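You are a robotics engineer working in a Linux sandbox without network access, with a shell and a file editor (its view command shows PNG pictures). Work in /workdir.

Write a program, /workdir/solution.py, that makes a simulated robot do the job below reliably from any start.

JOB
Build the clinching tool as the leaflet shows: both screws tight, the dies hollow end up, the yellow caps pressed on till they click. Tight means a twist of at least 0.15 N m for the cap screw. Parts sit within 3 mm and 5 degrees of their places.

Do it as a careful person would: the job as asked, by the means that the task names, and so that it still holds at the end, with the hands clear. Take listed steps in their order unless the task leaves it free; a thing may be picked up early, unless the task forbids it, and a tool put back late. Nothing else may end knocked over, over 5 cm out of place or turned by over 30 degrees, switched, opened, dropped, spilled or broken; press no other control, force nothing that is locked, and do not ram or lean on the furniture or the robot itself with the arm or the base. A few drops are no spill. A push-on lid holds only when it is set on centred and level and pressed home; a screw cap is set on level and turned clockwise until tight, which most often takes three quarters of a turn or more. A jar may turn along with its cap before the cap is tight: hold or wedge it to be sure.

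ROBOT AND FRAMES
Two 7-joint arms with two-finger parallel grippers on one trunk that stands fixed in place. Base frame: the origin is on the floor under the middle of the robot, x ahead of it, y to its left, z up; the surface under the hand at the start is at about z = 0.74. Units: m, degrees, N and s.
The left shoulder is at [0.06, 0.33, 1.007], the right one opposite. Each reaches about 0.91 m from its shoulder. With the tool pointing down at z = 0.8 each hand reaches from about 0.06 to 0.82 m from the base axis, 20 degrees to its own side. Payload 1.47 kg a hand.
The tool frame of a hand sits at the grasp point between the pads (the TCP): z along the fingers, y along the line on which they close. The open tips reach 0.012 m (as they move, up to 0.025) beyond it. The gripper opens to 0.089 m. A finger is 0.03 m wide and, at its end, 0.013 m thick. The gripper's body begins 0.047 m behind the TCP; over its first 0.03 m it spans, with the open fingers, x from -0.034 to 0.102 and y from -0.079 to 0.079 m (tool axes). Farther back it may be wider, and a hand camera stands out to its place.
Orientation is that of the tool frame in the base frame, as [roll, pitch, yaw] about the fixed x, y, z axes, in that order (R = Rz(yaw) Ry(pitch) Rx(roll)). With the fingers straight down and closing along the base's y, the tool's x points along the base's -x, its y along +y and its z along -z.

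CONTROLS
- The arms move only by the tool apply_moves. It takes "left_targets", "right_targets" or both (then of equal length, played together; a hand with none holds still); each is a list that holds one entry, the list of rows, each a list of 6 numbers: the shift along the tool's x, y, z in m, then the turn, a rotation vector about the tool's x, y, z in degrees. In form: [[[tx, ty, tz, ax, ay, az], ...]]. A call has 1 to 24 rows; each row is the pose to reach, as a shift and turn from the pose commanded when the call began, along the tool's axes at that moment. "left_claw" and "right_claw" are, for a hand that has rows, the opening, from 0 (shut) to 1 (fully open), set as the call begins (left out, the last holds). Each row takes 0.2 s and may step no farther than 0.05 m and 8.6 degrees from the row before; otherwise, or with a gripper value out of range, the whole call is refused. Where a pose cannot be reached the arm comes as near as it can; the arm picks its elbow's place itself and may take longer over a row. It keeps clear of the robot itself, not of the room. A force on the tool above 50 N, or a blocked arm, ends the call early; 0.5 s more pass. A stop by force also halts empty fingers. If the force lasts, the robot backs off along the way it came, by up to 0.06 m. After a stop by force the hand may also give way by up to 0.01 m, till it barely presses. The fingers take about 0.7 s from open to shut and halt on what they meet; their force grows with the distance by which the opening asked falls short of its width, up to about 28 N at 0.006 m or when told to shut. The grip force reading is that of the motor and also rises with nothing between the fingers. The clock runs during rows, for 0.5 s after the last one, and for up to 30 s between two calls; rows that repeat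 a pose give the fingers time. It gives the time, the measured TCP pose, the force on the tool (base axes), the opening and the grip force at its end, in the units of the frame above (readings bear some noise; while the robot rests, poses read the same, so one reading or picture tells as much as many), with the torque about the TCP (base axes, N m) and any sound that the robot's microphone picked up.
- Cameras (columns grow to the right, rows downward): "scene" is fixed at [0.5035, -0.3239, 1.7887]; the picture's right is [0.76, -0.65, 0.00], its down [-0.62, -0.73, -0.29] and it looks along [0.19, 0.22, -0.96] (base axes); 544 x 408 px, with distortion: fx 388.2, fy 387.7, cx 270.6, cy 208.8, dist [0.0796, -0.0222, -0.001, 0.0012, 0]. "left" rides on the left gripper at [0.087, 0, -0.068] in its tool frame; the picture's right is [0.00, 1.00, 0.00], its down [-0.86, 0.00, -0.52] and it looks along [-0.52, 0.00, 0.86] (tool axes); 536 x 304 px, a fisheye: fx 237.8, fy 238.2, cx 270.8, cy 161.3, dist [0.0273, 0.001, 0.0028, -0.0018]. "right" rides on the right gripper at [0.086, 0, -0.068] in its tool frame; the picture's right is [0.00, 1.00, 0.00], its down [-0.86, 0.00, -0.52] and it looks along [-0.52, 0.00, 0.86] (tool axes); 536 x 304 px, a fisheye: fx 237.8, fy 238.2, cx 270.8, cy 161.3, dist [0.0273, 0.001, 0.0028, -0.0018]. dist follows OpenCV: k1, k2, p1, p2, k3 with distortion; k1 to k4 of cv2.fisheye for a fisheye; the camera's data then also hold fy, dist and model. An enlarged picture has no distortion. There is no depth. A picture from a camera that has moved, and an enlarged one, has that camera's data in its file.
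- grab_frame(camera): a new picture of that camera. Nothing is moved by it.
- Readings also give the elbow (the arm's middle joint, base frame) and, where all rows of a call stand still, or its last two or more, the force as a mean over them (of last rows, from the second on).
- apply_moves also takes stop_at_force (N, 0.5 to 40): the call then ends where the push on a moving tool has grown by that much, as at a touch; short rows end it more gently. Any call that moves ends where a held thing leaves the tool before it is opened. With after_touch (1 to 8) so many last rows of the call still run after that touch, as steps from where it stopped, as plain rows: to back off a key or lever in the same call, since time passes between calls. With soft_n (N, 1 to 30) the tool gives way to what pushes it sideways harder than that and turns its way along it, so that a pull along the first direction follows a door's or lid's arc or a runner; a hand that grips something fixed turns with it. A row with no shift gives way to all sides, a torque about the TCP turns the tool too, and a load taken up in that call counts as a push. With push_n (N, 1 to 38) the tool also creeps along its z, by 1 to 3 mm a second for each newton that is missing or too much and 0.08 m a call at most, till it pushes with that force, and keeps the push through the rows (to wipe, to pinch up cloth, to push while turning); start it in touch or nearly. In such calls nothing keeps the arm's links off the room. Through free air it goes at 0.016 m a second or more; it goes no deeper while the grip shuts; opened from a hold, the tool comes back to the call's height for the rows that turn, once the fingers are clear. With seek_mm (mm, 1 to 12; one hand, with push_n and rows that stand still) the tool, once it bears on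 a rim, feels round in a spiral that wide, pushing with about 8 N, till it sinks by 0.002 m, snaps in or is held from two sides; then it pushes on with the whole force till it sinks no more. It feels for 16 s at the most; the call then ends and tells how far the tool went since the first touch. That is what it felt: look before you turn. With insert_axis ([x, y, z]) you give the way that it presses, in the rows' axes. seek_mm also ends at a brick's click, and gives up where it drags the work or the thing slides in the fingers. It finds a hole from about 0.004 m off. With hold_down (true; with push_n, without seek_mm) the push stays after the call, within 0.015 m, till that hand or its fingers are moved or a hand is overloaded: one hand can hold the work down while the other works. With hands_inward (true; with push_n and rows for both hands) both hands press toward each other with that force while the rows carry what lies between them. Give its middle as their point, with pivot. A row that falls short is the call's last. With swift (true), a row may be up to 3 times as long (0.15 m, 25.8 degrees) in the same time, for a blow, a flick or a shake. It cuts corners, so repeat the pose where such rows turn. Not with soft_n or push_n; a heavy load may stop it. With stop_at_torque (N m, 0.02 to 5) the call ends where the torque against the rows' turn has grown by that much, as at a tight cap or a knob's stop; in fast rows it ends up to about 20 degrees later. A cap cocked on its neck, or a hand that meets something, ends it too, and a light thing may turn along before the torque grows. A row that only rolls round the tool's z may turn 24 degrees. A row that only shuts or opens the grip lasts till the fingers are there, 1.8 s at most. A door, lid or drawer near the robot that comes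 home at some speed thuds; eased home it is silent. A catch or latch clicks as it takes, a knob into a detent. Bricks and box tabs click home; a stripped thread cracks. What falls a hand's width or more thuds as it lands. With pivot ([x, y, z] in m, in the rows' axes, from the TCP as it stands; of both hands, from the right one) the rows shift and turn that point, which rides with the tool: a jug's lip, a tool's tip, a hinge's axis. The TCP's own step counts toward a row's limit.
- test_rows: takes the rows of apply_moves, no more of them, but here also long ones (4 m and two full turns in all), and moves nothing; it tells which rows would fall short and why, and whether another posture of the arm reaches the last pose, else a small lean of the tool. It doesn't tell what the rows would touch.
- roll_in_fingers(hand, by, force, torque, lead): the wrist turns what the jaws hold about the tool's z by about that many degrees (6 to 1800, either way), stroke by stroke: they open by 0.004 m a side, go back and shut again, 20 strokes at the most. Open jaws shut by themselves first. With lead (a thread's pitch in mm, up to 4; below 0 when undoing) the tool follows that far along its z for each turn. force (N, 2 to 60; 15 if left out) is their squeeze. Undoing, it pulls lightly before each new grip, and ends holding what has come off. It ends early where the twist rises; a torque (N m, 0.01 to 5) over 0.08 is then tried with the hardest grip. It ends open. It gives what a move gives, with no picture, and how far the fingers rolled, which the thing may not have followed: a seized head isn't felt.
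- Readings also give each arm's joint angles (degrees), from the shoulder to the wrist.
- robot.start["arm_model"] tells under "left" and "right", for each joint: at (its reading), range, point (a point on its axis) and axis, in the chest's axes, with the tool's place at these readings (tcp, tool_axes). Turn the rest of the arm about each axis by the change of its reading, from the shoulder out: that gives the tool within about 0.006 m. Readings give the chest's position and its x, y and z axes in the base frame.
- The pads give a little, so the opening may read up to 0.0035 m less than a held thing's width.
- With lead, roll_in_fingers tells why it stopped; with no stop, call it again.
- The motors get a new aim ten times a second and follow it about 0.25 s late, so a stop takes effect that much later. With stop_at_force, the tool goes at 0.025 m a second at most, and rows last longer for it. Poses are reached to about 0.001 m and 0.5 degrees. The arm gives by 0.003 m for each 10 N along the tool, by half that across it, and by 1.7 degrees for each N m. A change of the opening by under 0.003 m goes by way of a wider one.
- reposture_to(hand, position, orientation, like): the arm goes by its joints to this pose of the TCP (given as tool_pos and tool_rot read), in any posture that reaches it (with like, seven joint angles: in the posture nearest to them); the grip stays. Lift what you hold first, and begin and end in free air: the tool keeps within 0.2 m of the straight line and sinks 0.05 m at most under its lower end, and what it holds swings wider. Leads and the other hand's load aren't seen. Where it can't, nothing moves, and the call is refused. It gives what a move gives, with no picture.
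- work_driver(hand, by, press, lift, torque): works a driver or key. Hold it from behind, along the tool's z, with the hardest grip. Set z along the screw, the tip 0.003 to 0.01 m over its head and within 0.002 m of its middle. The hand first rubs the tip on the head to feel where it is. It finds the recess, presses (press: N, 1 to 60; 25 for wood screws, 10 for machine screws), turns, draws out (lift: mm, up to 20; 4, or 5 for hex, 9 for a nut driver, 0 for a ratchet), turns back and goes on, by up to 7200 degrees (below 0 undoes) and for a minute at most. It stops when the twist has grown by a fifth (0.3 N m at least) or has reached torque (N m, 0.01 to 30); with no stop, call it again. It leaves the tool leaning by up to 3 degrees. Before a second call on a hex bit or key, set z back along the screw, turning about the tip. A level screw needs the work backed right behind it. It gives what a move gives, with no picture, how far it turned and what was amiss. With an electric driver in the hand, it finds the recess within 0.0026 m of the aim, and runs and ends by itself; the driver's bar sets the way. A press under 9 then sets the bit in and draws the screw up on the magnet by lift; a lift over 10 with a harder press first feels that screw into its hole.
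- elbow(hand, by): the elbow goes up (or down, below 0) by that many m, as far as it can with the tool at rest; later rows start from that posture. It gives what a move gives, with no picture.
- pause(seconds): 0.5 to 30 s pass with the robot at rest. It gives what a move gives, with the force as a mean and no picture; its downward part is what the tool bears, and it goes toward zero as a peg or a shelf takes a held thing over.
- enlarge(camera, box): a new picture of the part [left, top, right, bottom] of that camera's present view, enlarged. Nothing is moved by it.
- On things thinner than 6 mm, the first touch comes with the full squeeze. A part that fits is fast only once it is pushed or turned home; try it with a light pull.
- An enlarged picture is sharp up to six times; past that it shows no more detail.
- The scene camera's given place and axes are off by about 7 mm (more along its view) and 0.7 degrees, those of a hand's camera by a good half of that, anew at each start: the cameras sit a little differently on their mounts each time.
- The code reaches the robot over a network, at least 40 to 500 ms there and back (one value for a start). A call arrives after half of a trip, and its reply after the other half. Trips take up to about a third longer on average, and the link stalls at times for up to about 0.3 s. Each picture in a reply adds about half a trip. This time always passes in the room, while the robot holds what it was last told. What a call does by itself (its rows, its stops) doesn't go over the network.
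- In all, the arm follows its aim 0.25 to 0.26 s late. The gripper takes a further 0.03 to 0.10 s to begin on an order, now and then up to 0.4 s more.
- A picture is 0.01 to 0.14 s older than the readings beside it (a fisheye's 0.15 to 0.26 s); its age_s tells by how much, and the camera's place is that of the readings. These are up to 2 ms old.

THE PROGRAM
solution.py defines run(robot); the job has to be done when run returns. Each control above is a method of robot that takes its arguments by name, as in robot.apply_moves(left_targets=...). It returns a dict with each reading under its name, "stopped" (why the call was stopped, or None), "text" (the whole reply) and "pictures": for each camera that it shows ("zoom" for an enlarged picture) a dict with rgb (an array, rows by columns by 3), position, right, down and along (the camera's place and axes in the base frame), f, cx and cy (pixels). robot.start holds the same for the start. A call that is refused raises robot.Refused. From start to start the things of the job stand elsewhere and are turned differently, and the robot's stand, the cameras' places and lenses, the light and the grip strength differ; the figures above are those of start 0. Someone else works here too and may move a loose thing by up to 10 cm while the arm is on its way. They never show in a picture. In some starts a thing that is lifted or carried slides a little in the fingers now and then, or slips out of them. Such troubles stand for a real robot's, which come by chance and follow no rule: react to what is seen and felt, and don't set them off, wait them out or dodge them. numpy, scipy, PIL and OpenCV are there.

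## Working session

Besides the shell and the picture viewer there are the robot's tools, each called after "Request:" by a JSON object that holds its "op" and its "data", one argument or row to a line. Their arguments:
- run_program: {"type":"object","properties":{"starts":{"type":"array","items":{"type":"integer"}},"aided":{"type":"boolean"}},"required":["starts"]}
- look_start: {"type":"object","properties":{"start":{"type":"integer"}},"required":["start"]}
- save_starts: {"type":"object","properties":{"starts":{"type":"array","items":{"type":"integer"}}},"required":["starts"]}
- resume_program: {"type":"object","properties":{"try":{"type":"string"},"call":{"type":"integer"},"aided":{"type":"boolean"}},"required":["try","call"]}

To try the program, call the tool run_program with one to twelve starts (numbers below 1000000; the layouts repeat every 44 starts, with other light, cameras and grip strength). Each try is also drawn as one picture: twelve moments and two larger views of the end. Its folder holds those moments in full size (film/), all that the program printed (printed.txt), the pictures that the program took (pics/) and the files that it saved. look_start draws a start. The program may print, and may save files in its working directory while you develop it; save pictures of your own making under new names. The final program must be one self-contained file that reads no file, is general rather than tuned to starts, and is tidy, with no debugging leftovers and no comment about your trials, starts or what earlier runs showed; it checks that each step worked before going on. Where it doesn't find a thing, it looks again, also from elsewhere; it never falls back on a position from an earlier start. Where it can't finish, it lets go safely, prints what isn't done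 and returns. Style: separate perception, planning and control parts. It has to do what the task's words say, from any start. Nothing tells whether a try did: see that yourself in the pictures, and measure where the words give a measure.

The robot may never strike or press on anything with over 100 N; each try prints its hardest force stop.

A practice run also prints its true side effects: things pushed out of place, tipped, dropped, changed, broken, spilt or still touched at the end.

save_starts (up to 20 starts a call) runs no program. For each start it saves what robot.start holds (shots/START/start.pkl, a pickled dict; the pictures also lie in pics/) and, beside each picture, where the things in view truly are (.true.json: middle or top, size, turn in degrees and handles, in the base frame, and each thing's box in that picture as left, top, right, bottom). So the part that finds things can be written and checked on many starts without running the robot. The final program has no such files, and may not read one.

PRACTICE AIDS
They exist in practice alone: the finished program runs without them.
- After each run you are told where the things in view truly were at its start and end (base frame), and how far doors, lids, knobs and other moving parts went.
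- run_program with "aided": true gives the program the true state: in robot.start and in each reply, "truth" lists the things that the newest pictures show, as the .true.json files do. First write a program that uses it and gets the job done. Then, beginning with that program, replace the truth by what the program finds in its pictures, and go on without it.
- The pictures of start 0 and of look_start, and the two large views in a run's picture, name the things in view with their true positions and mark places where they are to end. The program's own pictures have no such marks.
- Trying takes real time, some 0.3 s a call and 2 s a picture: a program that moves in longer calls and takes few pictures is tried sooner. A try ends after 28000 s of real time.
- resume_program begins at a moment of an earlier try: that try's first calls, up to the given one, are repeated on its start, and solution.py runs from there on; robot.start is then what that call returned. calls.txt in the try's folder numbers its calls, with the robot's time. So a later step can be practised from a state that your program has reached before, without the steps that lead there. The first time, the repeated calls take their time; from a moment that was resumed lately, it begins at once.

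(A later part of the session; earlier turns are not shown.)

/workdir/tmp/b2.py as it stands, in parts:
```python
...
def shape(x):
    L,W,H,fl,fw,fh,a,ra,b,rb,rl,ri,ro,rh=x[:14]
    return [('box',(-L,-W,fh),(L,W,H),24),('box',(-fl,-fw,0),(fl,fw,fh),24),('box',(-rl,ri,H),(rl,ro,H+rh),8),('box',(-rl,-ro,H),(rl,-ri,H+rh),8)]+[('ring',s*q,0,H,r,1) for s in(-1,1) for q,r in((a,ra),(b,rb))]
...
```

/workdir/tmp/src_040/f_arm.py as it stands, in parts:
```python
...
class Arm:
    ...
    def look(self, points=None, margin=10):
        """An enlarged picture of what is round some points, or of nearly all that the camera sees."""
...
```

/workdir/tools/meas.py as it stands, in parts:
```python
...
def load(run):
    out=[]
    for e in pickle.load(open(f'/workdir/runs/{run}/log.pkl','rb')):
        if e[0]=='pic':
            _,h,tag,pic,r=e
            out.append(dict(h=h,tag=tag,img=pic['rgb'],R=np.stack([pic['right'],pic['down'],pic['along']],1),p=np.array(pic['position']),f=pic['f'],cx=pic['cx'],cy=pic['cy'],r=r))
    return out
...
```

Request:
{"op": "run_program", "data": {
  "starts": [200,201,202,203,204,205,206,207]
}}

```text
start 200: the program ran to its end; ended at 1235 s after 686 calls; force stops 0; side effects: none; picture: runs/041_start200/film.png
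truly, at the start (base frame, m): die block middle [0.308, -0.006, 0.749], turned -89.0 degrees; clinch die middle [0.49, 0.412, 0.755], turned 46.0 degrees; guide pillar middle [0.373, 0.329, 0.792], turned -101.0 degrees; die spring middle [0.328, -0.28, 0.762], turned 146.0 degrees; clinch die middle [0.473, 0.321, 0.755], turned -148.0 degrees; guide pillar middle [0.534, 0.34, 0.792], turned 95.0 degrees; die spring middle [0.432, -0.179, 0.762], turned 112.0 degrees; punch plate middle [0.581, -0.252, 0.77], turned -22.0 degrees; cap screw middle [0.599, -0.067, 0.756], turned -48.0 degrees; stop cap middle [0.58, -0.017, 0.75], turned 149.0 degrees; cap screw middle [0.311, 0.153, 0.756], turned 71.0 degrees; stop cap middle [0.595, 0.096, 0.75], turned -71.0 degrees; t-handle hex key middle [0.44, -0.332, 0.811], turned -90.0 degrees; leaflet middle [0.842, 0.023, 0.873], turned -93.0 degrees
truly, at the end (base frame, m): die block middle [0.47, 0.05, 0.774], turned -90.0 degrees; clinch die middle [0.47, 0.064, 0.78], turned -129.0 degrees; guide pillar middle [0.47, -0.034, 0.797], turned -129.0 degrees; die spring middle [0.47, 0.134, 0.792], turned -164.0 degrees; clinch die middle [0.47, 0.035, 0.78], turned 104.0 degrees; guide pillar middle [0.47, 0.134, 0.797], turned 71.0 degrees; die spring middle [0.471, -0.034, 0.792], turned 146.0 degrees; punch plate middle [0.47, 0.05, 0.83], turned -90.0 degrees; cap screw middle [0.47, 0.01, 0.775], turned -70.0 degrees; stop cap middle [0.47, -0.034, 0.844], turned 166.0 degrees; cap screw middle [0.47, 0.09, 0.775], turned 61.0 degrees; stop cap middle [0.47, 0.134, 0.844], turned -90.0 degrees; t-handle hex key middle [0.441, -0.331, 0.811], turned -90.0 degrees
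Trying to fit spring 2 of 2: the spring is not where it was.
Trying to fit spring 2 of 2: the spring has slipped out of the fingers.
The clinching tool is built, with both screws at 0.38 N m or more.

start 201: the program ran to its end; ended at 1120 s after 639 calls; force stops 0; side effects: none; picture: runs/041_start201/film.png
truly, at the start (base frame, m): die block middle [0.405, 0.226, 0.749], turned -26.0 degrees; clinch die middle [0.414, 0.296, 0.755], turned -1.0 degrees; guide pillar middle [0.592, 0.08, 0.792], turned -51.0 degrees; die spring middle [0.353, 0.035, 0.762], turned -172.0 degrees; clinch die middle [0.517, 0.397, 0.755], turned -64.0 degrees; guide pillar middle [0.524, 0.229, 0.792], turned 142.0 degrees; die spring middle [0.456, -0.235, 0.762], turned -52.0 degrees; punch plate middle [0.605, -0.202, 0.777], turned -105.0 degrees; cap screw middle [0.649, 0.121, 0.756], turned 139.0 degrees; stop cap middle [0.496, -0.166, 0.75], turned 178.0 degrees; cap screw middle [0.613, 0.144, 0.756], turned -85.0 degrees; stop cap middle [0.573, -0.04, 0.75], turned -140.0 degrees; t-handle hex key middle [0.44, -0.382, 0.811], turned -90.0 degrees; leaflet middle [0.813, 0.134, 0.873], turned -91.0 degrees
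truly, at the end (base frame, m): die block middle [0.47, 0.0, 0.774], turned -90.0 degrees; clinch die middle [0.47, -0.014, 0.78], turned -82.0 degrees; guide pillar middle [0.47, -0.084, 0.797], turned -81.0 degrees; die spring middle [0.47, 0.085, 0.792], turned -165.0 degrees; clinch die middle [0.47, 0.014, 0.78], turned -153.0 degrees; guide pillar middle [0.47, 0.084, 0.797], turned 115.0 degrees; die spring middle [0.47, -0.084, 0.792], turned -15.0 degrees; punch plate middle [0.47, 0.0, 0.83], turned -90.0 degrees; cap screw middle [0.47, 0.04, 0.775], turned -24.0 degrees; stop cap middle [0.47, -0.084, 0.844], turned -164.0 degrees; cap screw middle [0.47, -0.04, 0.775], turned 170.0 degrees; stop cap middle [0.47, 0.084, 0.844], turned -104.0 degrees; t-handle hex key middle [0.441, -0.379, 0.811], turned -89.0 degrees
Trying to fit spring 2 of 2: the spring is not where it was.
The clinching tool is built, with both screws at 0.37 N m or more.

start 202: the program ran to its end; ended at 1059 s after 602 calls; force stops 0; side effects: none; picture: runs/041_start202/film.png
truly, at the start (base frame, m): die block middle [0.412, 0.237, 0.749], turned 149.0 degrees; clinch die middle [0.459, 0.311, 0.755], turned 33.0 degrees; guide pillar middle [0.489, 0.131, 0.795], turned 28.0 degrees; die spring middle [0.326, -0.003, 0.762], turned -154.0 degrees; clinch die middle [0.568, 0.115, 0.755], turned -46.0 degrees; guide pillar middle [0.652, 0.128, 0.792], turned -59.0 degrees; die spring middle [0.652, -0.218, 0.762], turned 158.0 degrees; punch plate middle [0.605, -0.072, 0.77], turned -90.0 degrees; cap screw middle [0.579, 0.078, 0.756], turned -166.0 degrees; stop cap middle [0.396, 0.004, 0.75], turned -103.0 degrees; cap screw middle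 [0.371, 0.067, 0.756], turned 99.0 degrees; stop cap middle [0.663, -0.28, 0.75], turned -63.0 degrees; t-handle hex key middle [0.44, -0.382, 0.811], turned -90.0 degrees
truly, at the end (base frame, m): die block middle [0.47, 0.0, 0.774], turned 90.0 degrees; clinch die middle [0.47, 0.014, 0.78], turned -40.0 degrees; guide pillar middle [0.47, -0.084, 0.797], turned 0.0 degrees; die spring middle [0.47, -0.085, 0.792], turned -150.0 degrees; clinch die middle [0.47, -0.014, 0.78], turned -7.0 degrees; guide pillar middle [0.47, 0.084, 0.797], turned -57.0 degrees; die spring middle [0.47, 0.085, 0.792], turned 171.0 degrees; punch plate middle [0.47, 0.001, 0.83], turned -90.0 degrees; cap screw middle [0.47, 0.04, 0.775], turned -80.0 degrees; stop cap middle [0.47, -0.084, 0.844], turned 116.0 degrees; cap screw middle [0.47, -0.04, 0.775], turned 48.0 degrees; stop cap middle [0.47, 0.084, 0.844], turned 39.0 degrees; t-handle hex key middle [0.44, -0.378, 0.811], turned -89.0 degrees
The clinching tool is built, with both screws at 0.34 N m or more.

start 203: the program ran to its end; ended at 1225 s after 684 calls; force stops 0; side effects: none; picture: runs/041_start203/film.png
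truly, at the start (base frame, m): die block middle [0.296, 0.234, 0.749], turned 13.0 degrees; clinch die middle [0.276, 0.402, 0.755], turned 113.0 degrees; guide pillar middle [0.266, 0.477, 0.792], turned 4.0 degrees; die spring middle [0.644, -0.193, 0.762], turned 133.0 degrees; clinch die middle [0.353, 0.375, 0.755], turned -38.0 degrees; guide pillar middle [0.407, 0.599, 0.792], turned -88.0 degrees; die spring middle [0.282, -0.081, 0.762], turned -47.0 degrees; punch plate middle [0.498, 0.065, 0.777], turned 33.0 degrees; cap screw middle [0.724, 0.427, 0.756], turned 82.0 degrees; stop cap middle [0.366, -0.077, 0.75], turned -91.0 degrees; cap screw middle [0.488, 0.382, 0.756], turned -54.0 degrees; stop cap middle [0.236, 0.086, 0.75], turned 59.0 degrees; t-handle hex key middle [0.39, -0.232, 0.811], turned -90.0 degrees; leaflet middle [0.76, 0.148, 0.873], turned -102.0 degrees
truly, at the end (base frame, m): die block middle [0.42, 0.151, 0.774], turned 90.0 degrees; guide pillar middle [0.42, 0.066, 0.797], turned -43.0 degrees; die spring middle [0.42, 0.235, 0.792], turned -105.0 degrees; clinch die middle [0.42, 0.137, 0.78], turned -143.0 degrees; guide pillar middle [0.42, 0.234, 0.797], turned -117.0 degrees; die spring middle [0.42, 0.067, 0.792], turned -36.0 degrees; punch plate middle [0.42, 0.15, 0.83], turned -90.0 degrees; cap screw middle [0.42, 0.19, 0.775], turned 54.0 degrees; stop cap middle [0.42, 0.066, 0.844], turned -68.0 degrees; cap screw middle [0.42, 0.11, 0.775], turned -113.0 degrees; stop cap middle [0.42, 0.234, 0.844], turned 99.0 degrees; t-handle hex key middle [0.391, -0.23, 0.811], turned -90.0 degrees
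Trying to fit spring 2 of 2: the spring has slipped out of the fingers.
The clinching tool is built, with both screws at 0.37 N m or more.

start 204: the program ran to its end; ended at 1082 s after 594 calls; force stops 0; side effects: none; picture: runs/041_start204/film.png
truly, at the start (base frame, m): die block middle [0.354, 0.447, 0.749], turned -66.0 degrees; clinch die middle [0.327, 0.166, 0.755], turned 56.0 degrees; guide pillar middle [0.519, 0.357, 0.792], turned -28.0 degrees; die spring middle [0.684, -0.152, 0.762], turned -51.0 degrees; clinch die middle [0.683, 0.281, 0.755], turned 108.0 degrees; guide pillar middle [0.581, 0.526, 0.792], turned 99.0 degrees; die spring middle [0.606, -0.153, 0.762], turned -86.0 degrees; punch plate middle [0.624, 0.013, 0.77], turned 57.0 degrees; cap screw middle [0.641, 0.224, 0.756], turned -155.0 degrees; stop cap middle [0.429, -0.19, 0.75], turned 141.0 degrees; cap screw middle [0.675, 0.377, 0.756], turned -129.0 degrees; stop cap middle [0.476, -0.266, 0.75], turned 78.0 degrees; t-handle hex key middle [0.44, -0.382, 0.811], turned -90.0 degrees
truly, at the end (base frame, m): die block middle [0.47, -0.001, 0.774], turned -90.0 degrees; clinch die middle [0.47, -0.015, 0.78], turned -1.0 degrees; guide pillar middle [0.47, -0.084, 0.797], turned -87.0 degrees; die spring middle [0.47, 0.084, 0.792], turned -40.0 degrees; clinch die middle [0.47, 0.013, 0.78], turned 28.0 degrees; guide pillar middle [0.47, 0.084, 0.797], turned 45.0 degrees; die spring middle [0.471, -0.084, 0.792], turned -29.0 degrees; punch plate middle [0.47, -0.001, 0.83], turned 90.0 degrees; cap screw middle [0.47, -0.04, 0.775], turned -180.0 degrees; stop cap middle [0.47, -0.084, 0.844], turned 167.0 degrees; stop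 cap middle [0.47, 0.084, 0.844], turned 68.0 degrees; t-handle hex key middle [0.44, -0.381, 0.811], turned -90.0 degrees
The clinching tool is built, with both screws at 0.36 N m or more.

start 205: the program ran to its end; ended at 1168 s after 648 calls; force stops 0; side effects: none; picture: runs/041_start205/film.png
truly, at the start (base frame, m): die block middle [0.335, 0.327, 0.749], turned -69.0 degrees; clinch die middle [0.3, 0.5, 0.755], turned 22.0 degrees; guide pillar middle [0.499, 0.294, 0.792], turned 35.0 degrees; die spring middle [0.431, -0.144, 0.762], turned 57.0 degrees; clinch die middle [0.632, 0.199, 0.755], turned 74.0 degrees; guide pillar middle [0.415, 0.369, 0.792], turned 118.0 degrees; die spring middle [0.371, -0.076, 0.762], turned -148.0 degrees; punch plate middle [0.555, -0.038, 0.766], turned -129.0 degrees; cap screw middle [0.576, 0.086, 0.756], turned -65.0 degrees; stop cap middle [0.308, 0.01, 0.75], turned 124.0 degrees; cap screw middle [0.57, 0.23, 0.756], turned 24.0 degrees; stop cap middle [0.34, 0.089, 0.75], turned -52.0 degrees; t-handle hex key middle [0.44, -0.282, 0.811], turned -90.0 degrees
truly, at the end (base frame, m): die block middle [0.47, 0.101, 0.774], turned -90.0 degrees; clinch die middle [0.47, 0.115, 0.78], turned -94.0 degrees; guide pillar middle [0.47, 0.016, 0.797], turned 8.0 degrees; die spring middle [0.47, 0.184, 0.792], turned 106.0 degrees; clinch die middle [0.47, 0.087, 0.78], turned 11.0 degrees; guide pillar middle [0.47, 0.184, 0.797], turned 94.0 degrees; die spring middle [0.47, 0.016, 0.792], turned -135.0 degrees; punch plate middle [0.47, 0.1, 0.83], turned -90.0 degrees; cap screw middle [0.47, 0.06, 0.775], turned -122.0 degrees; stop cap middle [0.47, 0.184,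 0.844], turned 136.0 degrees; cap screw middle [0.47, 0.14, 0.775], turned -4.0 degrees; stop cap middle [0.47, 0.016, 0.844], turned -84.0 degrees; t-handle hex key middle [0.44, -0.282, 0.811], turned -90.0 degrees
Trying to fit spring 2 of 2: the spring is not where it was.
The clinching tool is built, with both screws at 0.38 N m or more.

start 206: the program ran to its end; ended at 1040 s after 599 calls; force stops 0; side effects: none; picture: runs/041_start206/film.png
truly, at the start (base frame, m): die block middle [0.653, 0.405, 0.749], turned -155.0 degrees; clinch die middle [0.355, 0.173, 0.755], turned 30.0 degrees; guide pillar middle [0.424, 0.401, 0.792], turned 133.0 degrees; die spring middle [0.364, -0.098, 0.762], turned 113.0 degrees; clinch die middle [0.583, 0.203, 0.755], turned 125.0 degrees; guide pillar middle [0.338, 0.269, 0.792], turned -82.0 degrees; die spring middle [0.65, 0.005, 0.762], turned -7.0 degrees; punch plate middle [0.568, -0.096, 0.77], turned 8.0 degrees; cap screw middle [0.63, 0.138, 0.756], turned 79.0 degrees; stop cap middle [0.341, -0.165, 0.75], turned -49.0 degrees; cap screw middle [0.594, 0.051, 0.756], turned -158.0 degrees; stop cap middle [0.643, -0.234, 0.75], turned 148.0 degrees; t-handle hex key middle [0.44, -0.282, 0.811], turned -90.0 degrees
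truly, at the end (base frame, m): die block middle [0.47, 0.099, 0.774], turned 90.0 degrees; clinch die middle [0.47, 0.085, 0.78], turned 55.0 degrees; guide pillar middle [0.47, 0.184, 0.797], turned 79.0 degrees; die spring middle [0.47, 0.017, 0.792], turned 145.0 degrees; clinch die middle [0.47, 0.113, 0.78], turned 38.0 degrees; guide pillar middle [0.47, 0.016, 0.797], turned -102.0 degrees; die spring middle [0.469, 0.184, 0.792], turned -5.0 degrees; punch plate middle [0.469, 0.1, 0.83], turned 90.0 degrees; cap screw middle [0.47, 0.14, 0.775], turned 47.0 degrees; stop cap middle [0.47, 0.016, 0.844], turned -49.0 degrees; cap screw middle [0.47, 0.06, 0.775], turned -162.0 degrees; stop cap middle [0.47, 0.184, 0.844], turned -141.0 degrees; t-handle hex key middle [0.44, -0.278, 0.811], turned -90.0 degrees
The clinching tool is built, with both screws at 0.34 N m or more.

start 207: the program ran to its end; ended at 1292 s after 668 calls; force stops 0; side effects: none; picture: runs/041_start207/film.png
truly, at the start (base frame, m): die block middle [0.455, 0.389, 0.749], turned 134.0 degrees; clinch die middle [0.362, 0.215, 0.755], turned -96.0 degrees; guide pillar middle [0.609, 0.283, 0.792], turned 149.0 degrees; die spring middle [0.306, 0.112, 0.762], turned -44.0 degrees; clinch die middle [0.664, 0.376, 0.755], turned 116.0 degrees; guide pillar middle [0.389, 0.52, 0.792], turned 164.0 degrees; die spring middle [0.342, 0.169, 0.762], turned 104.0 degrees; punch plate middle [0.545, -0.004, 0.772], turned 76.0 degrees; cap screw middle [0.565, 0.225, 0.756], turned 98.0 degrees; stop cap middle [0.637, 0.098, 0.75], turned 81.0 degrees; cap screw middle [0.504, 0.486, 0.756], turned 111.0 degrees; stop cap middle [0.66, -0.112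, 0.75], turned 153.0 degrees; t-handle hex key middle [0.44, -0.232, 0.811], turned -90.0 degrees
truly, at the end (base frame, m): die block middle [0.47, 0.15, 0.774], turned 90.0 degrees; clinch die middle [0.47, 0.136, 0.78], turned -57.0 degrees; guide pillar middle [0.47, 0.066, 0.797], turned 119.0 degrees; die spring middle [0.47, 0.234, 0.792], turned -6.0 degrees; clinch die middle [0.47, 0.163, 0.78], turned 12.0 degrees; guide pillar middle [0.47, 0.234, 0.797], turned 139.0 degrees; die spring middle [0.47, 0.066, 0.792], turned 103.0 degrees; punch plate middle [0.47, 0.15, 0.83], turned 90.0 degrees; cap screw middle [0.47, 0.11, 0.775], turned 180.0 degrees; stop cap middle [0.47, 0.066, 0.844], turned 63.0 degrees; cap screw middle [0.47, 0.19, 0.775], turned 50.0 degrees; stop cap middle [0.47, 0.234, 0.844], turned 71.0 degrees; t-handle hex key middle [0.439, -0.232, 0.811], turned -90.0 degrees
Trying to fit die block 1 of 1: the die block is not where it was.
Trying to fit yellow cap 2 of 2: the yellow cap has slipped out of the fingers.
The clinching tool is built, with both screws at 0.35 N m or more.
```

```bash
cd /workdir && cat tools/verify2.py | head -60; ls runs/041_start203 runs/041_start203/film | head -40; ls runs/041_start203/pics | tail -8
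```

```text
"""verify2.py RUN start:x:y ... : best close-up of both dies in the block, and the last look, for clean runs."""
import sys,glob,json,cv2,numpy as np
ims=[]
def crop(a,c,r,tag):
    s=120/r; M=np.array([[s,0,120-c[0]*s],[0,s,120-c[1]*s]])
    o=cv2.warpAffine(cv2.GaussianBlur(a,(0,0),max(0.3,0.4/s)),M,(240,240),flags=cv2.INTER_CUBIC)
    o=np.uint8(255*(o/255.)**0.75); cv2.putText(o,tag,(3,14),0,0.5,(0,255,255),1); return o
for arg in sys.argv[2:]:
    s,x,y=arg.split(':'); x,y=float(x),float(y)
    fs=sorted(glob.glob(f'/workdir/runs/{sys.argv[1]}_start{s}/pics/*_zoom.json'),key=lambda f:int(f.split('/')[-1].split('_')[0]))
    best=(0,None)
    def proj(j,P):
        q=(np.atleast_2d(P)-j['position'])@np.array([j['right'],j['down'],j['along']]).T
        return q[:,:2]/q[:,2:]*j['f']+[j['cx'],j['cy']],q[:,2]
    for f in fs[20:]:
        j=json.load(open(f)); d=np.linalg.norm(np.subtract(j['position'],[x,y,.795]))
        if d>0.3: continue
        a=cv2.imread(f[:-4]+'png'); sc=[]
        for dy in (-.014,.014):
            u,z=proj(j,[x,y+dy,.795]); r=int(.012*j['f']/z[0]); u=u[0].astype(int)
            if min(u)<r or u[0]>a.shape[1]-r or u[1]>a.shape[0]-r: sc.append(0); continue
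            p=a[u[1]-r:u[1]+r,u[0]-r:u[0]+r].astype(float)+6
            sc.append(np.mean((np.log(p[...,1]/p[...,0])>0.25)&(p[...,2]>p[...,1])))
        v=min(sc)*(j['position'][2]-.795)/d
        if v>0.12 and max(sc)<0.45 and int(f.split("/")[-1][:-10])<int(__import__("os").environ.get("MAXCALL",9999)): best=(v,f)
    j=json.load(open(best[1])); u,z=proj(j,[x,y,.79])
    ims.append(crop(cv2.imread(best[1][:-4]+'png'),u[0],.058*j['f']/z[0],s+' #'+best[1].split('/')[-1][:-10]))
    j=json.load(open(fs[-2])); u,z=proj(j,[x,y,.81])
    ims.append(crop(cv2.imread(fs[-2][:-4]+'png'),u[0],.14*j['f']/z[0],'end'))
while len(ims)%4: ims.append(ims[0]*0)
cv2.imwrite('/workdir/tmp/a.png',np.vstack([np.hstack(ims[i:i+4]) for i in range(0,len(ims),4)]))
runs/041_start203:
calls.txt
film
film.png
pics
printed.txt
solution.py

runs/041_start203/film:
00_0s.png
01_35s.png
02_71s.png
03_115s.png
04_210s.png
05_300s.png
06_414s.png
07_573s.png
08_790s.png
09_924s.png
10_1083s.png
11_1225s.png
726_zoom.json
726_zoom.png
730_zoom.json
730_zoom.png
734_zoom.json
734_zoom.png
737_zoom.json
737_zoom.png
```

View /workdir/runs/041_start203/film.png

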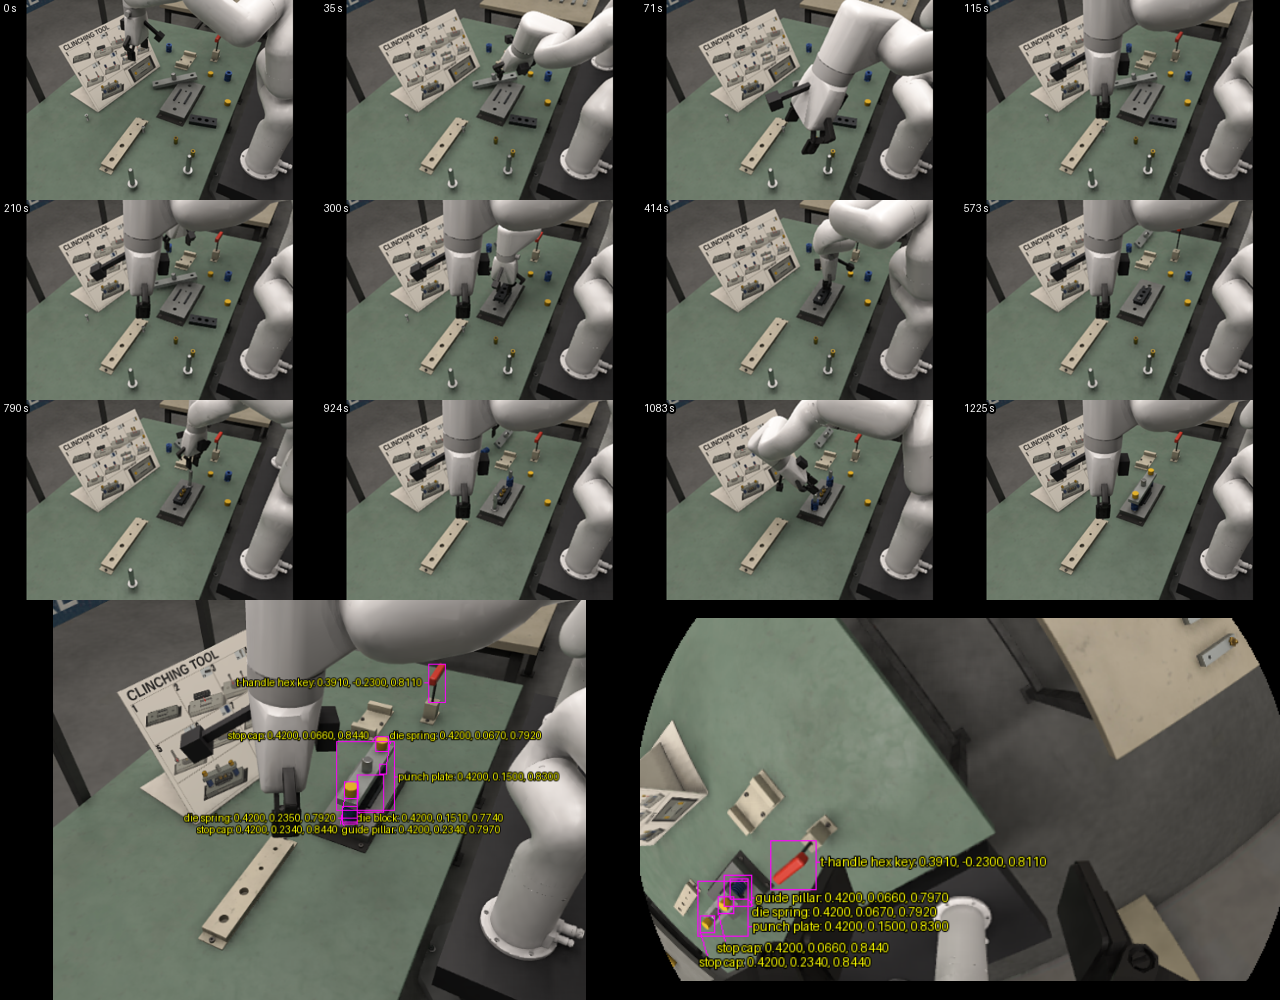

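```bash
cd /workdir && MAXCALL=640 python3 tools/verify2.py 041 200:0.47:0.05 201:0.47:0 202:0.47:0 203:0.42:0.15 204:0.47:0 205:0.47:0.1 206:0.47:0.1 207:0.47:0.15
```

```text
(no output)
```

View /workdir/tmp/a.png

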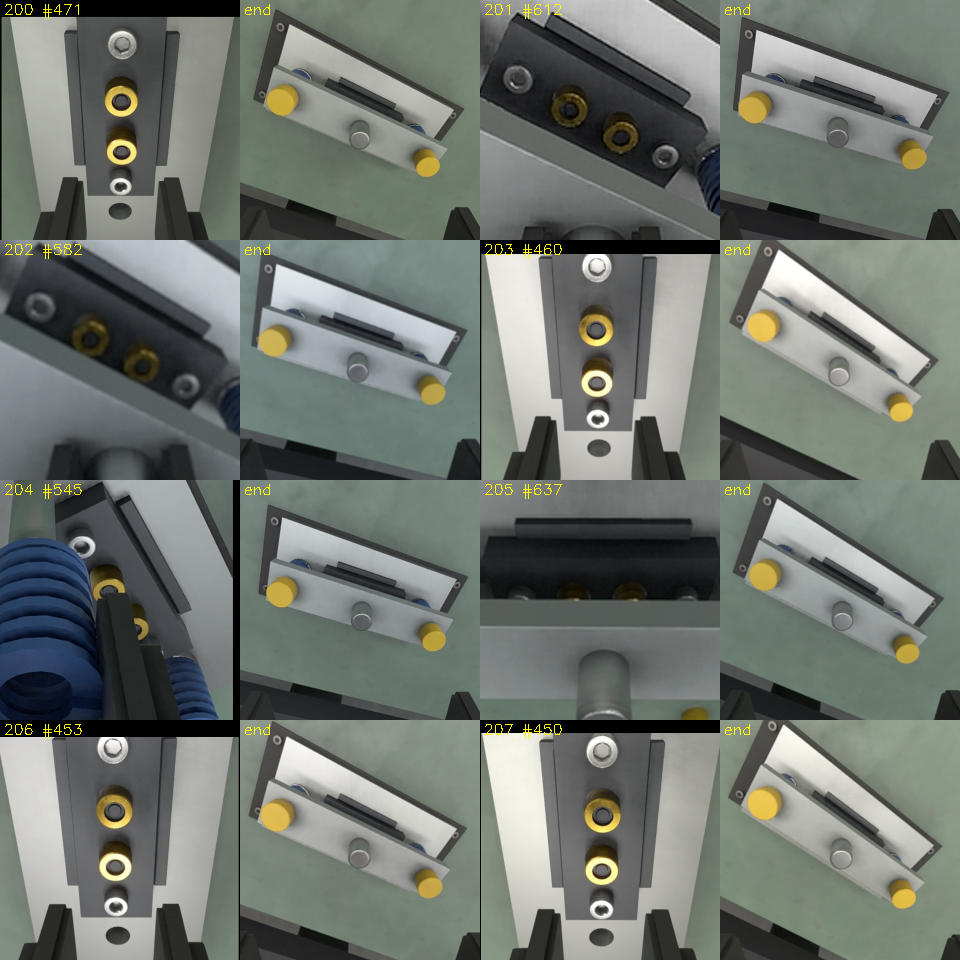

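```bash
cd /workdir && MAXCALL=470 python3 tools/verify2.py 041 204:0.47:0 205:0.47:0.1 201:0.47:0 202:0.47:0; for s in 200 201 202 203 204 205 206 207; do echo -n "$s: "; grep -i -o -E "thud|click|crack" runs/041_start$s/calls.txt | sort | uniq -c | tr '\n' ' '; echo; done; head -5 runs/041_start204/calls.txt | cut -c1-300
```

```text
200: 
201: 
202: 
203: 
204: 
205: 
206: 
207: 
1 1.1 s apply_moves
2 2.0 s apply_moves
3 5.9 s reposture_to
4 9.7 s reposture_to
5 12.0 s apply_movesTraceback (most recent call last):
  File "/workdir/tools/verify2.py", line 26, in <module>
    j=json.load(open(best[1])); u,z=proj(j,[x,y,.79])
                ~~~~^^^^^^^^^
TypeError: expected str, bytes or os.PathLike object, not NoneType
```

View /workdir/tmp/a.png

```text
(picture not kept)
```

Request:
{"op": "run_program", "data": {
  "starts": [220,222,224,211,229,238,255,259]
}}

```text
start 220: the program ran to its end; ended at 1929 s after 985 calls; force stops 0; side effects: none; picture: runs/042_start220/film.png
truly, at the start (base frame, m): die block middle [0.709, 0.284, 0.749], turned -107.0 degrees; clinch die middle [0.575, 0.173, 0.755], turned -177.0 degrees; guide pillar middle [0.598, 0.07, 0.792], turned 39.0 degrees; die spring middle [0.598, -0.274, 0.762], turned 130.0 degrees; clinch die middle [0.603, -0.035, 0.755], turned -15.0 degrees; guide pillar middle [0.6, 0.272, 0.792], turned 131.0 degrees; die spring middle [0.592, -0.166, 0.762], turned -144.0 degrees; punch plate middle [0.847, -0.218, 0.77], turned 67.0 degrees; cap screw middle [0.889, 0.193, 0.756], turned -172.0 degrees; stop cap middle [0.637, -0.33, 0.75], turned -5.0 degrees; cap screw middle [0.765, 0.029, 0.756], turned -69.0 degrees; stop cap middle [0.588, -0.502, 0.75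], turned 59.0 degrees
truly, at the end (base frame, m): die block middle [0.72, -0.151, 0.774], turned 90.0 degrees; clinch die middle [0.72, -0.165, 0.78], turned 154.0 degrees; guide pillar middle [0.72, -0.234, 0.797], turned 8.0 degrees; die spring middle [0.721, -0.234, 0.792], turned 135.0 degrees; clinch die middle [0.72, -0.137, 0.78], turned 64.0 degrees; guide pillar middle [0.72, -0.066, 0.797], turned 105.0 degrees; die spring middle [0.72, -0.066, 0.792], turned -166.0 degrees; punch plate middle [0.72, -0.15, 0.83], turned 90.0 degrees; cap screw middle [0.72, -0.11, 0.775], turned 145.0 degrees; stop cap middle [0.72, -0.234, 0.844], turned 3.0 degrees; cap screw middle [0.72, -0.19, 0.775], turned -119.0 degrees; stop cap middle [0.72, -0.066, 0.844], turned 51.0 degrees; t-handle hex key middle [0.69, -0.531, 0.811], turned -90.0 degrees
Trying to fit die block 1 of 1: the die block has slipped out of the fingers.
Trying to fit die block 1 of 1: the die block could not be gripped.
Trying to tighten the screws: the key cannot be turned in this grip.
Trying to tighten the screws: the key cannot be turned in this grip.
Trying to fit die 1 of 2: the die has slipped out of the fingers.
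The clinching tool is built, with both screws at 0.33 N m or more.

start 222: the program ran to its end; ended at 1189 s after 664 calls; force stops 0; side effects: none; picture: runs/042_start222/film.png
truly, at the start (base frame, m): die block middle [0.742, 0.144, 0.749], turned 66.0 degrees; clinch die middle [0.478, 0.127, 0.755], turned -79.0 degrees; guide pillar middle [0.47, 0.332, 0.792], turned -138.0 degrees; die spring middle [0.445, -0.066, 0.762], turned -10.0 degrees; clinch die middle [0.885, 0.371, 0.755], turned -98.0 degrees; guide pillar middle [0.556, 0.236, 0.792], turned 135.0 degrees; die spring middle [0.477, -0.19, 0.762], turned -19.0 degrees; punch plate middle [0.75, -0.257, 0.782], turned 95.0 degrees; cap screw middle [0.769, 0.253, 0.756], turned -7.0 degrees; stop cap middle [0.758, 0.032, 0.75], turned -34.0 degrees; cap screw middle [0.783, 0.323, 0.756], turned -88.0 degrees; stop cap middle [0.736, -0.072, 0.75], turned -151.0 degrees; t-handle hex key middle [0.59, -0.332, 0.811], turned -90.0 degrees
truly, at the end (base frame, m): die block middle [0.62, 0.049, 0.774], turned -90.0 degrees; clinch die middle [0.62, 0.036, 0.78], turned -133.0 degrees; guide pillar middle [0.62, 0.134, 0.797], turned -157.0 degrees; die spring middle [0.619, -0.034, 0.792], turned -45.0 degrees; clinch die middle [0.62, 0.063, 0.78], turned -162.0 degrees; guide pillar middle [0.62, -0.034, 0.797], turned 107.0 degrees; die spring middle [0.62, 0.133, 0.792], turned -14.0 degrees; punch plate middle [0.62, 0.05, 0.83], turned 90.0 degrees; cap screw middle [0.62, 0.01, 0.775], turned -52.0 degrees; stop cap middle [0.62, 0.134, 0.844], turned -48.0 degrees; cap screw middle [0.62, 0.09, 0.775], turned -126.0 degrees; stop cap middle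 [0.62, -0.034, 0.844], turned -134.0 degrees; t-handle hex key middle [0.591, -0.331, 0.811], turned -90.0 degrees
Trying to tighten the screws: the key cannot be turned in this grip.
The clinching tool is built, with both screws at 0.33 N m or more.

start 224: the program ran to its end; ended at 1125 s after 620 calls; force stops 0; side effects: none; picture: runs/042_start224/film.png
truly, at the start (base frame, m): die block middle [0.548, 0.336, 0.749], turned -125.0 degrees; clinch die middle [0.453, 0.219, 0.755], turned 119.0 degrees; guide pillar middle [0.711, 0.126, 0.792], turned 140.0 degrees; die spring middle [0.434, -0.022, 0.762], turned -83.0 degrees; clinch die middle [0.622, 0.581, 0.755], turned -19.0 degrees; guide pillar middle [0.634, 0.532, 0.792], turned -53.0 degrees; die spring middle [0.613, -0.303, 0.762], turned -118.0 degrees; punch plate middle [0.596, -0.044, 0.775], turned 53.0 degrees; cap screw middle [0.737, 0.368, 0.756], turned 131.0 degrees; stop cap middle [0.446, 0.084, 0.75], turned -146.0 degrees; cap screw middle [0.605, 0.454, 0.756], turned 103.0 degrees; stop cap middle [0.73, 0.008, 0.75], turned -142.0 degrees; t-handle hex key middle [0.54, -0.282, 0.811], turned -90.0 degrees
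truly, at the end (base frame, m): die block middle [0.57, 0.099, 0.774], turned 90.0 degrees; clinch die middle [0.57, 0.085, 0.78], turned 34.0 degrees; guide pillar middle [0.57, 0.016, 0.797], turned 118.0 degrees; die spring middle [0.57, 0.015, 0.792], turned -106.0 degrees; clinch die middle [0.571, 0.114, 0.78], turned 167.0 degrees; guide pillar middle [0.57, 0.184, 0.797], turned -103.0 degrees; die spring middle [0.57, 0.184, 0.792], turned 60.0 degrees; punch plate middle [0.57, 0.1, 0.83], turned 90.0 degrees; cap screw middle [0.57, 0.06, 0.775], turned 33.0 degrees; stop cap middle [0.57, 0.016, 0.844], turned -176.0 degrees; cap screw middle [0.57, 0.14, 0.775], turned 153.0 degrees; stop cap middle [0.57, 0.184, 0.844], turned -155.0 degrees; t-handle hex key middle [0.541, -0.281, 0.811], turned -90.0 degrees
The clinching tool is built, with both screws at 0.39 N m or more.

start 211: the program ran to its end; ended at 1084 s after 630 calls; force stops 0; side effects: none; picture: runs/042_start211/film.png
truly, at the start (base frame, m): die block middle [0.581, 0.287, 0.749], turned -111.0 degrees; clinch die middle [0.576, 0.501, 0.755], turned 174.0 degrees; guide pillar middle [0.569, 0.385, 0.792], turned 156.0 degrees; die spring middle [0.519, 0.08, 0.762], turned -60.0 degrees; clinch die middle [0.798, 0.289, 0.755], turned 87.0 degrees; guide pillar middle [0.458, 0.208, 0.792], turned -59.0 degrees; die spring middle [0.564, -0.227, 0.762], turned 171.0 degrees; punch plate middle [0.541, -0.041, 0.776], turned 171.0 degrees; cap screw middle [0.796, 0.108, 0.756], turned 98.0 degrees; stop cap middle [0.716, -0.081, 0.75], turned 130.0 degrees; cap screw middle [0.816, 0.345, 0.756], turned -138.0 degrees; stop cap middle [0.765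, 0.005, 0.75], turned 115.0 degrees; t-handle hex key middle [0.59, -0.332, 0.811], turned -90.0 degrees
truly, at the end (base frame, m): die block middle [0.62, 0.05, 0.774], turned -90.0 degrees; clinch die middle [0.62, 0.064, 0.78], turned 54.0 degrees; guide pillar middle [0.62, 0.134, 0.797], turned 133.0 degrees; die spring middle [0.62, -0.034, 0.792], turned -141.0 degrees; clinch die middle [0.62, 0.036, 0.78], turned 125.0 degrees; guide pillar middle [0.62, -0.034, 0.797], turned -92.0 degrees; die spring middle [0.621, 0.133, 0.792], turned -66.0 degrees; punch plate middle [0.621, 0.05, 0.83], turned -90.0 degrees; cap screw middle [0.62, 0.01, 0.775], turned 77.0 degrees; stop cap middle [0.62, -0.034, 0.844], turned 169.0 degrees; cap screw middle [0.62, 0.09, 0.775], turned 174.0 degrees; stop cap middle [0.62, 0.134, 0.844], turned 123.0 degrees; t-handle hex key middle [0.59, -0.328, 0.811], turned -90.0 degrees
The clinching tool is built, with both screws at 0.38 N m or more.

start 229: the program ran to its end; ended at 1237 s after 648 calls; force stops 0; side effects: none; picture: runs/042_start229/film.png
truly, at the start (base frame, m): die block middle [0.403, 0.193, 0.749], turned -6.0 degrees; clinch die middle [0.356, 0.313, 0.755], turned 6.0 degrees; guide pillar middle [0.417, 0.279, 0.792], turned 18.0 degrees; die spring middle [0.659, -0.184, 0.762], turned -115.0 degrees; clinch die middle [0.443, 0.341, 0.755], turned -57.0 degrees; guide pillar middle [0.388, 0.371, 0.792], turned -64.0 degrees; die spring middle [0.37, -0.151, 0.762], turned -51.0 degrees; punch plate middle [0.584, -0.396, 0.766], turned 171.0 degrees; cap screw middle [0.53, 0.24, 0.745], turned 84.0 degrees; stop cap middle [0.383, -0.26, 0.75], turned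 -139.0 degrees; cap screw middle [0.736, 0.313, 0.756], turned 106.0 degrees; stop cap middle [0.504, -0.212, 0.75], turned 146.0 degrees; t-handle hex key middle [0.44, -0.382, 0.811], turned -90.0 degrees; leaflet middle [0.831, -0.055, 0.873], turned -85.0 degrees
truly, at the end (base frame, m): die block middle [0.47, 0.0, 0.774], turned -90.0 degrees; clinch die middle [0.47, -0.014, 0.78], turned -45.0 degrees; guide pillar middle [0.47, -0.084, 0.797], turned -31.0 degrees; die spring middle [0.47, 0.085, 0.792], turned -89.0 degrees; clinch die middle [0.47, 0.014, 0.78], turned -149.0 degrees; guide pillar middle [0.47, 0.084, 0.797], turned -88.0 degrees; die spring middle [0.471, -0.085, 0.792], turned -54.0 degrees; punch plate middle [0.47, 0.0, 0.83], turned -90.0 degrees; cap screw middle [0.47, -0.04, 0.775], turned 109.0 degrees; stop cap middle [0.47, 0.084, 0.844], turned -67.0 degrees; cap screw middle [0.47, 0.04, 0.775], turned 61.0 degrees; stop cap middle [0.47, -0.084, 0.844], turned 172.0 degrees; t-handle hex key middle [0.441, -0.381, 0.811], turned -90.0 degrees
Trying to look over the bench: the left arm fell short.
The clinching tool is built, with both screws at 0.36 N m or more.

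start 238: the program ran to its end; ended at 1478 s after 782 calls; force stops 0; side effects: none; picture: runs/042_start238/film.png
truly, at the start (base frame, m): die block middle [0.283, 0.091, 0.749], turned 11.0 degrees; clinch die middle [0.241, 0.25, 0.755], turned 133.0 degrees; guide pillar middle [0.364, 0.3, 0.792], turned 68.0 degrees; die spring middle [0.401, -0.246, 0.762], turned 48.0 degrees; clinch die middle [0.344, 0.22, 0.755], turned 138.0 degrees; guide pillar middle [0.432, 0.381, 0.792], turned 49.0 degrees; die spring middle [0.283, -0.028, 0.762], turned -61.0 degrees; punch plate middle [0.463, -0.172, 0.76], turned -179.0 degrees; cap screw middle [0.49, 0.302, 0.756], turned -95.0 degrees; stop cap middle [0.591, -0.188, 0.75], turned -9.0 degrees; cap screw middle [0.487, -0.053, 0.756], turned 39.0 degrees; stop cap middle [0.284, -0.249, 0.75], turned 42.0 degrees; t-handle hex key middle [0.39, -0.382, 0.811], turned -90.0 degrees; leaflet middle [0.798, -0.088, 0.873], turned -95.0 degrees
truly, at the end (base frame, m): die block middle [0.42, 0.0, 0.774], turned 90.0 degrees; clinch die middle [0.42, -0.014, 0.78], turned 138.0 degrees; guide pillar middle [0.42, -0.084, 0.797], turned 8.0 degrees; die spring middle [0.42, 0.084, 0.792], turned 77.0 degrees; clinch die middle [0.42, 0.014, 0.78], turned -13.0 degrees; guide pillar middle [0.42, 0.084, 0.797], turned 25.0 degrees; die spring middle [0.42, -0.083, 0.792], turned -46.0 degrees; punch plate middle [0.421, 0.001, 0.83], turned -90.0 degrees; cap screw middle [0.42, 0.04, 0.775], turned -113.0 degrees; stop cap middle [0.42, -0.084, 0.844], turned 13.0 degrees; cap screw middle [0.42, -0.04, 0.775], turned 52.0 degrees; stop cap middle [0.42, 0.084, 0.844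], turned 103.0 degrees; t-handle hex key middle [0.39, -0.381, 0.811], turned -90.0 degrees
Trying to fit die 1 of 2: the die has slipped out of the fingers.
Trying to fit pillar 1 of 2: the pillar has slipped out of the fingers.
The clinching tool is built, with both screws at 0.34 N m or more.

start 255: the program ran to its end; ended at 1058 s after 634 calls; force stops 0; side effects: none; picture: runs/042_start255/film.png
truly, at the start (base frame, m): die block middle [0.581, 0.287, 0.749], turned -111.0 degrees; clinch die middle [0.576, 0.501, 0.755], turned 174.0 degrees; guide pillar middle [0.569, 0.385, 0.792], turned 156.0 degrees; die spring middle [0.519, 0.08, 0.762], turned -60.0 degrees; clinch die middle [0.798, 0.289, 0.755], turned 87.0 degrees; guide pillar middle [0.458, 0.208, 0.792], turned -59.0 degrees; die spring middle [0.564, -0.227, 0.762], turned 171.0 degrees; punch plate middle [0.541, -0.041, 0.776], turned 171.0 degrees; cap screw middle [0.796, 0.108, 0.756], turned 98.0 degrees; stop cap middle [0.716, -0.081, 0.75], turned 130.0 degrees; cap screw middle [0.816, 0.345, 0.756], turned -138.0 degrees; stop cap middle [0.765, 0.005, 0.75], turned 115.0 degrees; t-handle hex key middle [0.59, -0.332, 0.811], turned -90.0 degrees
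truly, at the end (base frame, m): die block middle [0.62, 0.05, 0.774], turned -90.0 degrees; clinch die middle [0.62, 0.063, 0.78], turned 66.0 degrees; guide pillar middle [0.62, 0.134, 0.797], turned 130.0 degrees; die spring middle [0.62, -0.033, 0.792], turned -118.0 degrees; clinch die middle [0.621, 0.036, 0.78], turned 117.0 degrees; guide pillar middle [0.62, -0.034, 0.797], turned -88.0 degrees; die spring middle [0.62, 0.135, 0.792], turned -119.0 degrees; punch plate middle [0.62, 0.051, 0.83], turned -90.0 degrees; cap screw middle [0.62, 0.01, 0.775], turned 86.0 degrees; stop cap middle [0.62, -0.034, 0.844], turned 165.0 degrees; cap screw middle [0.62, 0.09, 0.775], turned -179.0 degrees; stop cap middle [0.62, 0.134, 0.844], turned 107.0 degrees; t-handle hex key middle [0.59, -0.328, 0.811], turned -90.0 degrees
The clinching tool is built, with both screws at 0.36 N m or more.

start 259: the program ran to its end; ended at 1165 s after 651 calls; force stops 0; side effects: none; picture: runs/042_start259/film.png
truly, at the start (base frame, m): die block middle [0.334, 0.264, 0.749], turned 103.0 degrees; clinch die middle [0.423, 0.487, 0.755], turned 19.0 degrees; guide pillar middle [0.6, 0.406, 0.792], turned 172.0 degrees; die spring middle [0.333, 0.023, 0.762], turned -40.0 degrees; clinch die middle [0.475, 0.281, 0.755], turned -170.0 degrees; guide pillar middle [0.402, 0.325, 0.792], turned -169.0 degrees; die spring middle [0.555, 0.092, 0.762], turned -110.0 degrees; punch plate middle [0.52, -0.24, 0.782], turned -90.0 degrees; cap screw middle [0.552, 0.009, 0.756], turned 75.0 degrees; stop cap middle [0.28, -0.23, 0.75], turned 177.0 degrees; cap screw middle [0.448, 0.17, 0.759], turned 111.0 degrees; stop cap middle [0.62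, -0.181, 0.75], turned -83.0 degrees; t-handle hex key middle [0.39, -0.332, 0.811], turned -90.0 degrees; leaflet middle [0.793, 0.164, 0.873], turned -77.0 degrees
truly, at the end (base frame, m): die block middle [0.42, 0.05, 0.774], turned 90.0 degrees; clinch die middle [0.42, 0.064, 0.78], turned -101.0 degrees; guide pillar middle [0.42, 0.134, 0.797], turned 116.0 degrees; die spring middle [0.419, -0.034, 0.792], turned -5.0 degrees; clinch die middle [0.42, 0.036, 0.78], turned 138.0 degrees; guide pillar middle [0.42, -0.034, 0.797], turned 131.0 degrees; die spring middle [0.42, 0.135, 0.792], turned -98.0 degrees; punch plate middle [0.42, 0.05, 0.83], turned -90.0 degrees; cap screw middle [0.42, 0.01, 0.775], turned 76.0 degrees; stop cap middle [0.42, -0.034, 0.844], turned 174.0 degrees; cap screw middle [0.42, 0.09, 0.775], turned 121.0 degrees; stop cap middle [0.42, 0.134, 0.844], turned -31.0 degrees; t-handle hex key middle [0.389, -0.332, 0.811], turned -90.0 degrees
Trying to fit spring 2 of 2: the spring has slipped out of the fingers.
Trying to fit yellow cap 1 of 2: the yellow cap has slipped out of the fingers.
The clinching tool is built, with both screws at 0.37 N m or more.
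```

```bash
cd /workdir && cat > tools/verify3.py <<'EOF'
"""verify3.py OUT run:start:x:y ... : clearest close-up of both dies and screws, and the last look."""
import sys,glob,json,cv2,numpy as np
ims=[]
def crop(a,c,r,tag):
    s=120/r; M=np.array([[s,0,120-c[0]*s],[0,s,120-c[1]*s]])
    o=cv2.warpAffine(cv2.GaussianBlur(a,(0,0),max(0.3,0.4/s)),M,(240,240),flags=cv2.INTER_CUBIC)
    o=np.uint8(255*(o/255.)**0.75); cv2.putText(o,tag,(3,14),0,0.5,(0,255,255),1); return o
def proj(j,P):
    q=(np.atleast_2d(P)-j['position'])@np.array([j['right'],j['down'],j['along']]).T
    return q[:,:2]/q[:,2:]*j['f']+[j['cx'],j['cy']],q[:,2]
for arg in sys.argv[2:]:
    run,s,x,y=arg.split(':'); x,y=float(x),float(y)
    fs=sorted(glob.glob(f'/workdir/runs/{run}_start{s}/pics/*_zoom.json'),key=lambda f:int(f.split('/')[-1].split('_')[0]))
    c=[]
    for f in fs[len(fs)//2:]:
        j=json.load(open(f)); d=np.linalg.norm(np.subtract(j['position'],[x,y,.795]))
        if d>0.3: continue
        a=cv2.imread(f[:-4]+'png'); sc=[]
        for dy in (-.014,.014):
            u,z=proj(j,[x,y+dy,.792]); r=max(2,int(.010*j['f']/z[0])); u=u[0].astype(int)
            if z[0]<0 or min(u)<r or u[0]>a.shape[1]-r or u[1]>a.shape[0]-r: sc.append(0); continue
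            p=a[u[1]-r:u[1]+r,u[0]-r:u[0]+r].astype(float)+6
            sc.append(np.mean((np.log(p[...,1]/p[...,0])>0.22)&(p[...,2]>p[...,1])))
        if max(sc)<0.6: c.append((min(sc)*((j['position'][2]-.795)/d)**2/d,f))
    c.sort(reverse=True)
    for v,f in c[:1]:
        j=json.load(open(f)); u,z=proj(j,[x,y,.79])
        ims.append(crop(cv2.imread(f[:-4]+'png'),u[0],.058*j['f']/z[0],s+' #'+f.split('/')[-1][:-10]))
    j=json.load(open(fs[-2])); u,z=proj(j,[x,y,.81])
    ims.append(crop(cv2.imread(fs[-2][:-4]+'png'),u[0],.14*j['f']/z[0],'end'))
while len(ims)%4: ims.append(ims[0]*0)
cv2.imwrite(sys.argv[1],np.vstack([np.hstack(ims[i:i+4]) for i in range(0,len(ims),4)]))
EOF
python3 tools/verify3.py tmp/v42.png 041:204:0.47:0 041:205:0.47:0.1 042:220:0.72:-0.15 042:222:0.62:0.05 042:224:0.57:0.1 042:211:0.62:0.05 042:229:0.47:0 042:238:0.42:0 042:255:0.62:0.05 042:259:0.42:0.05
```

```text
(no output)
```

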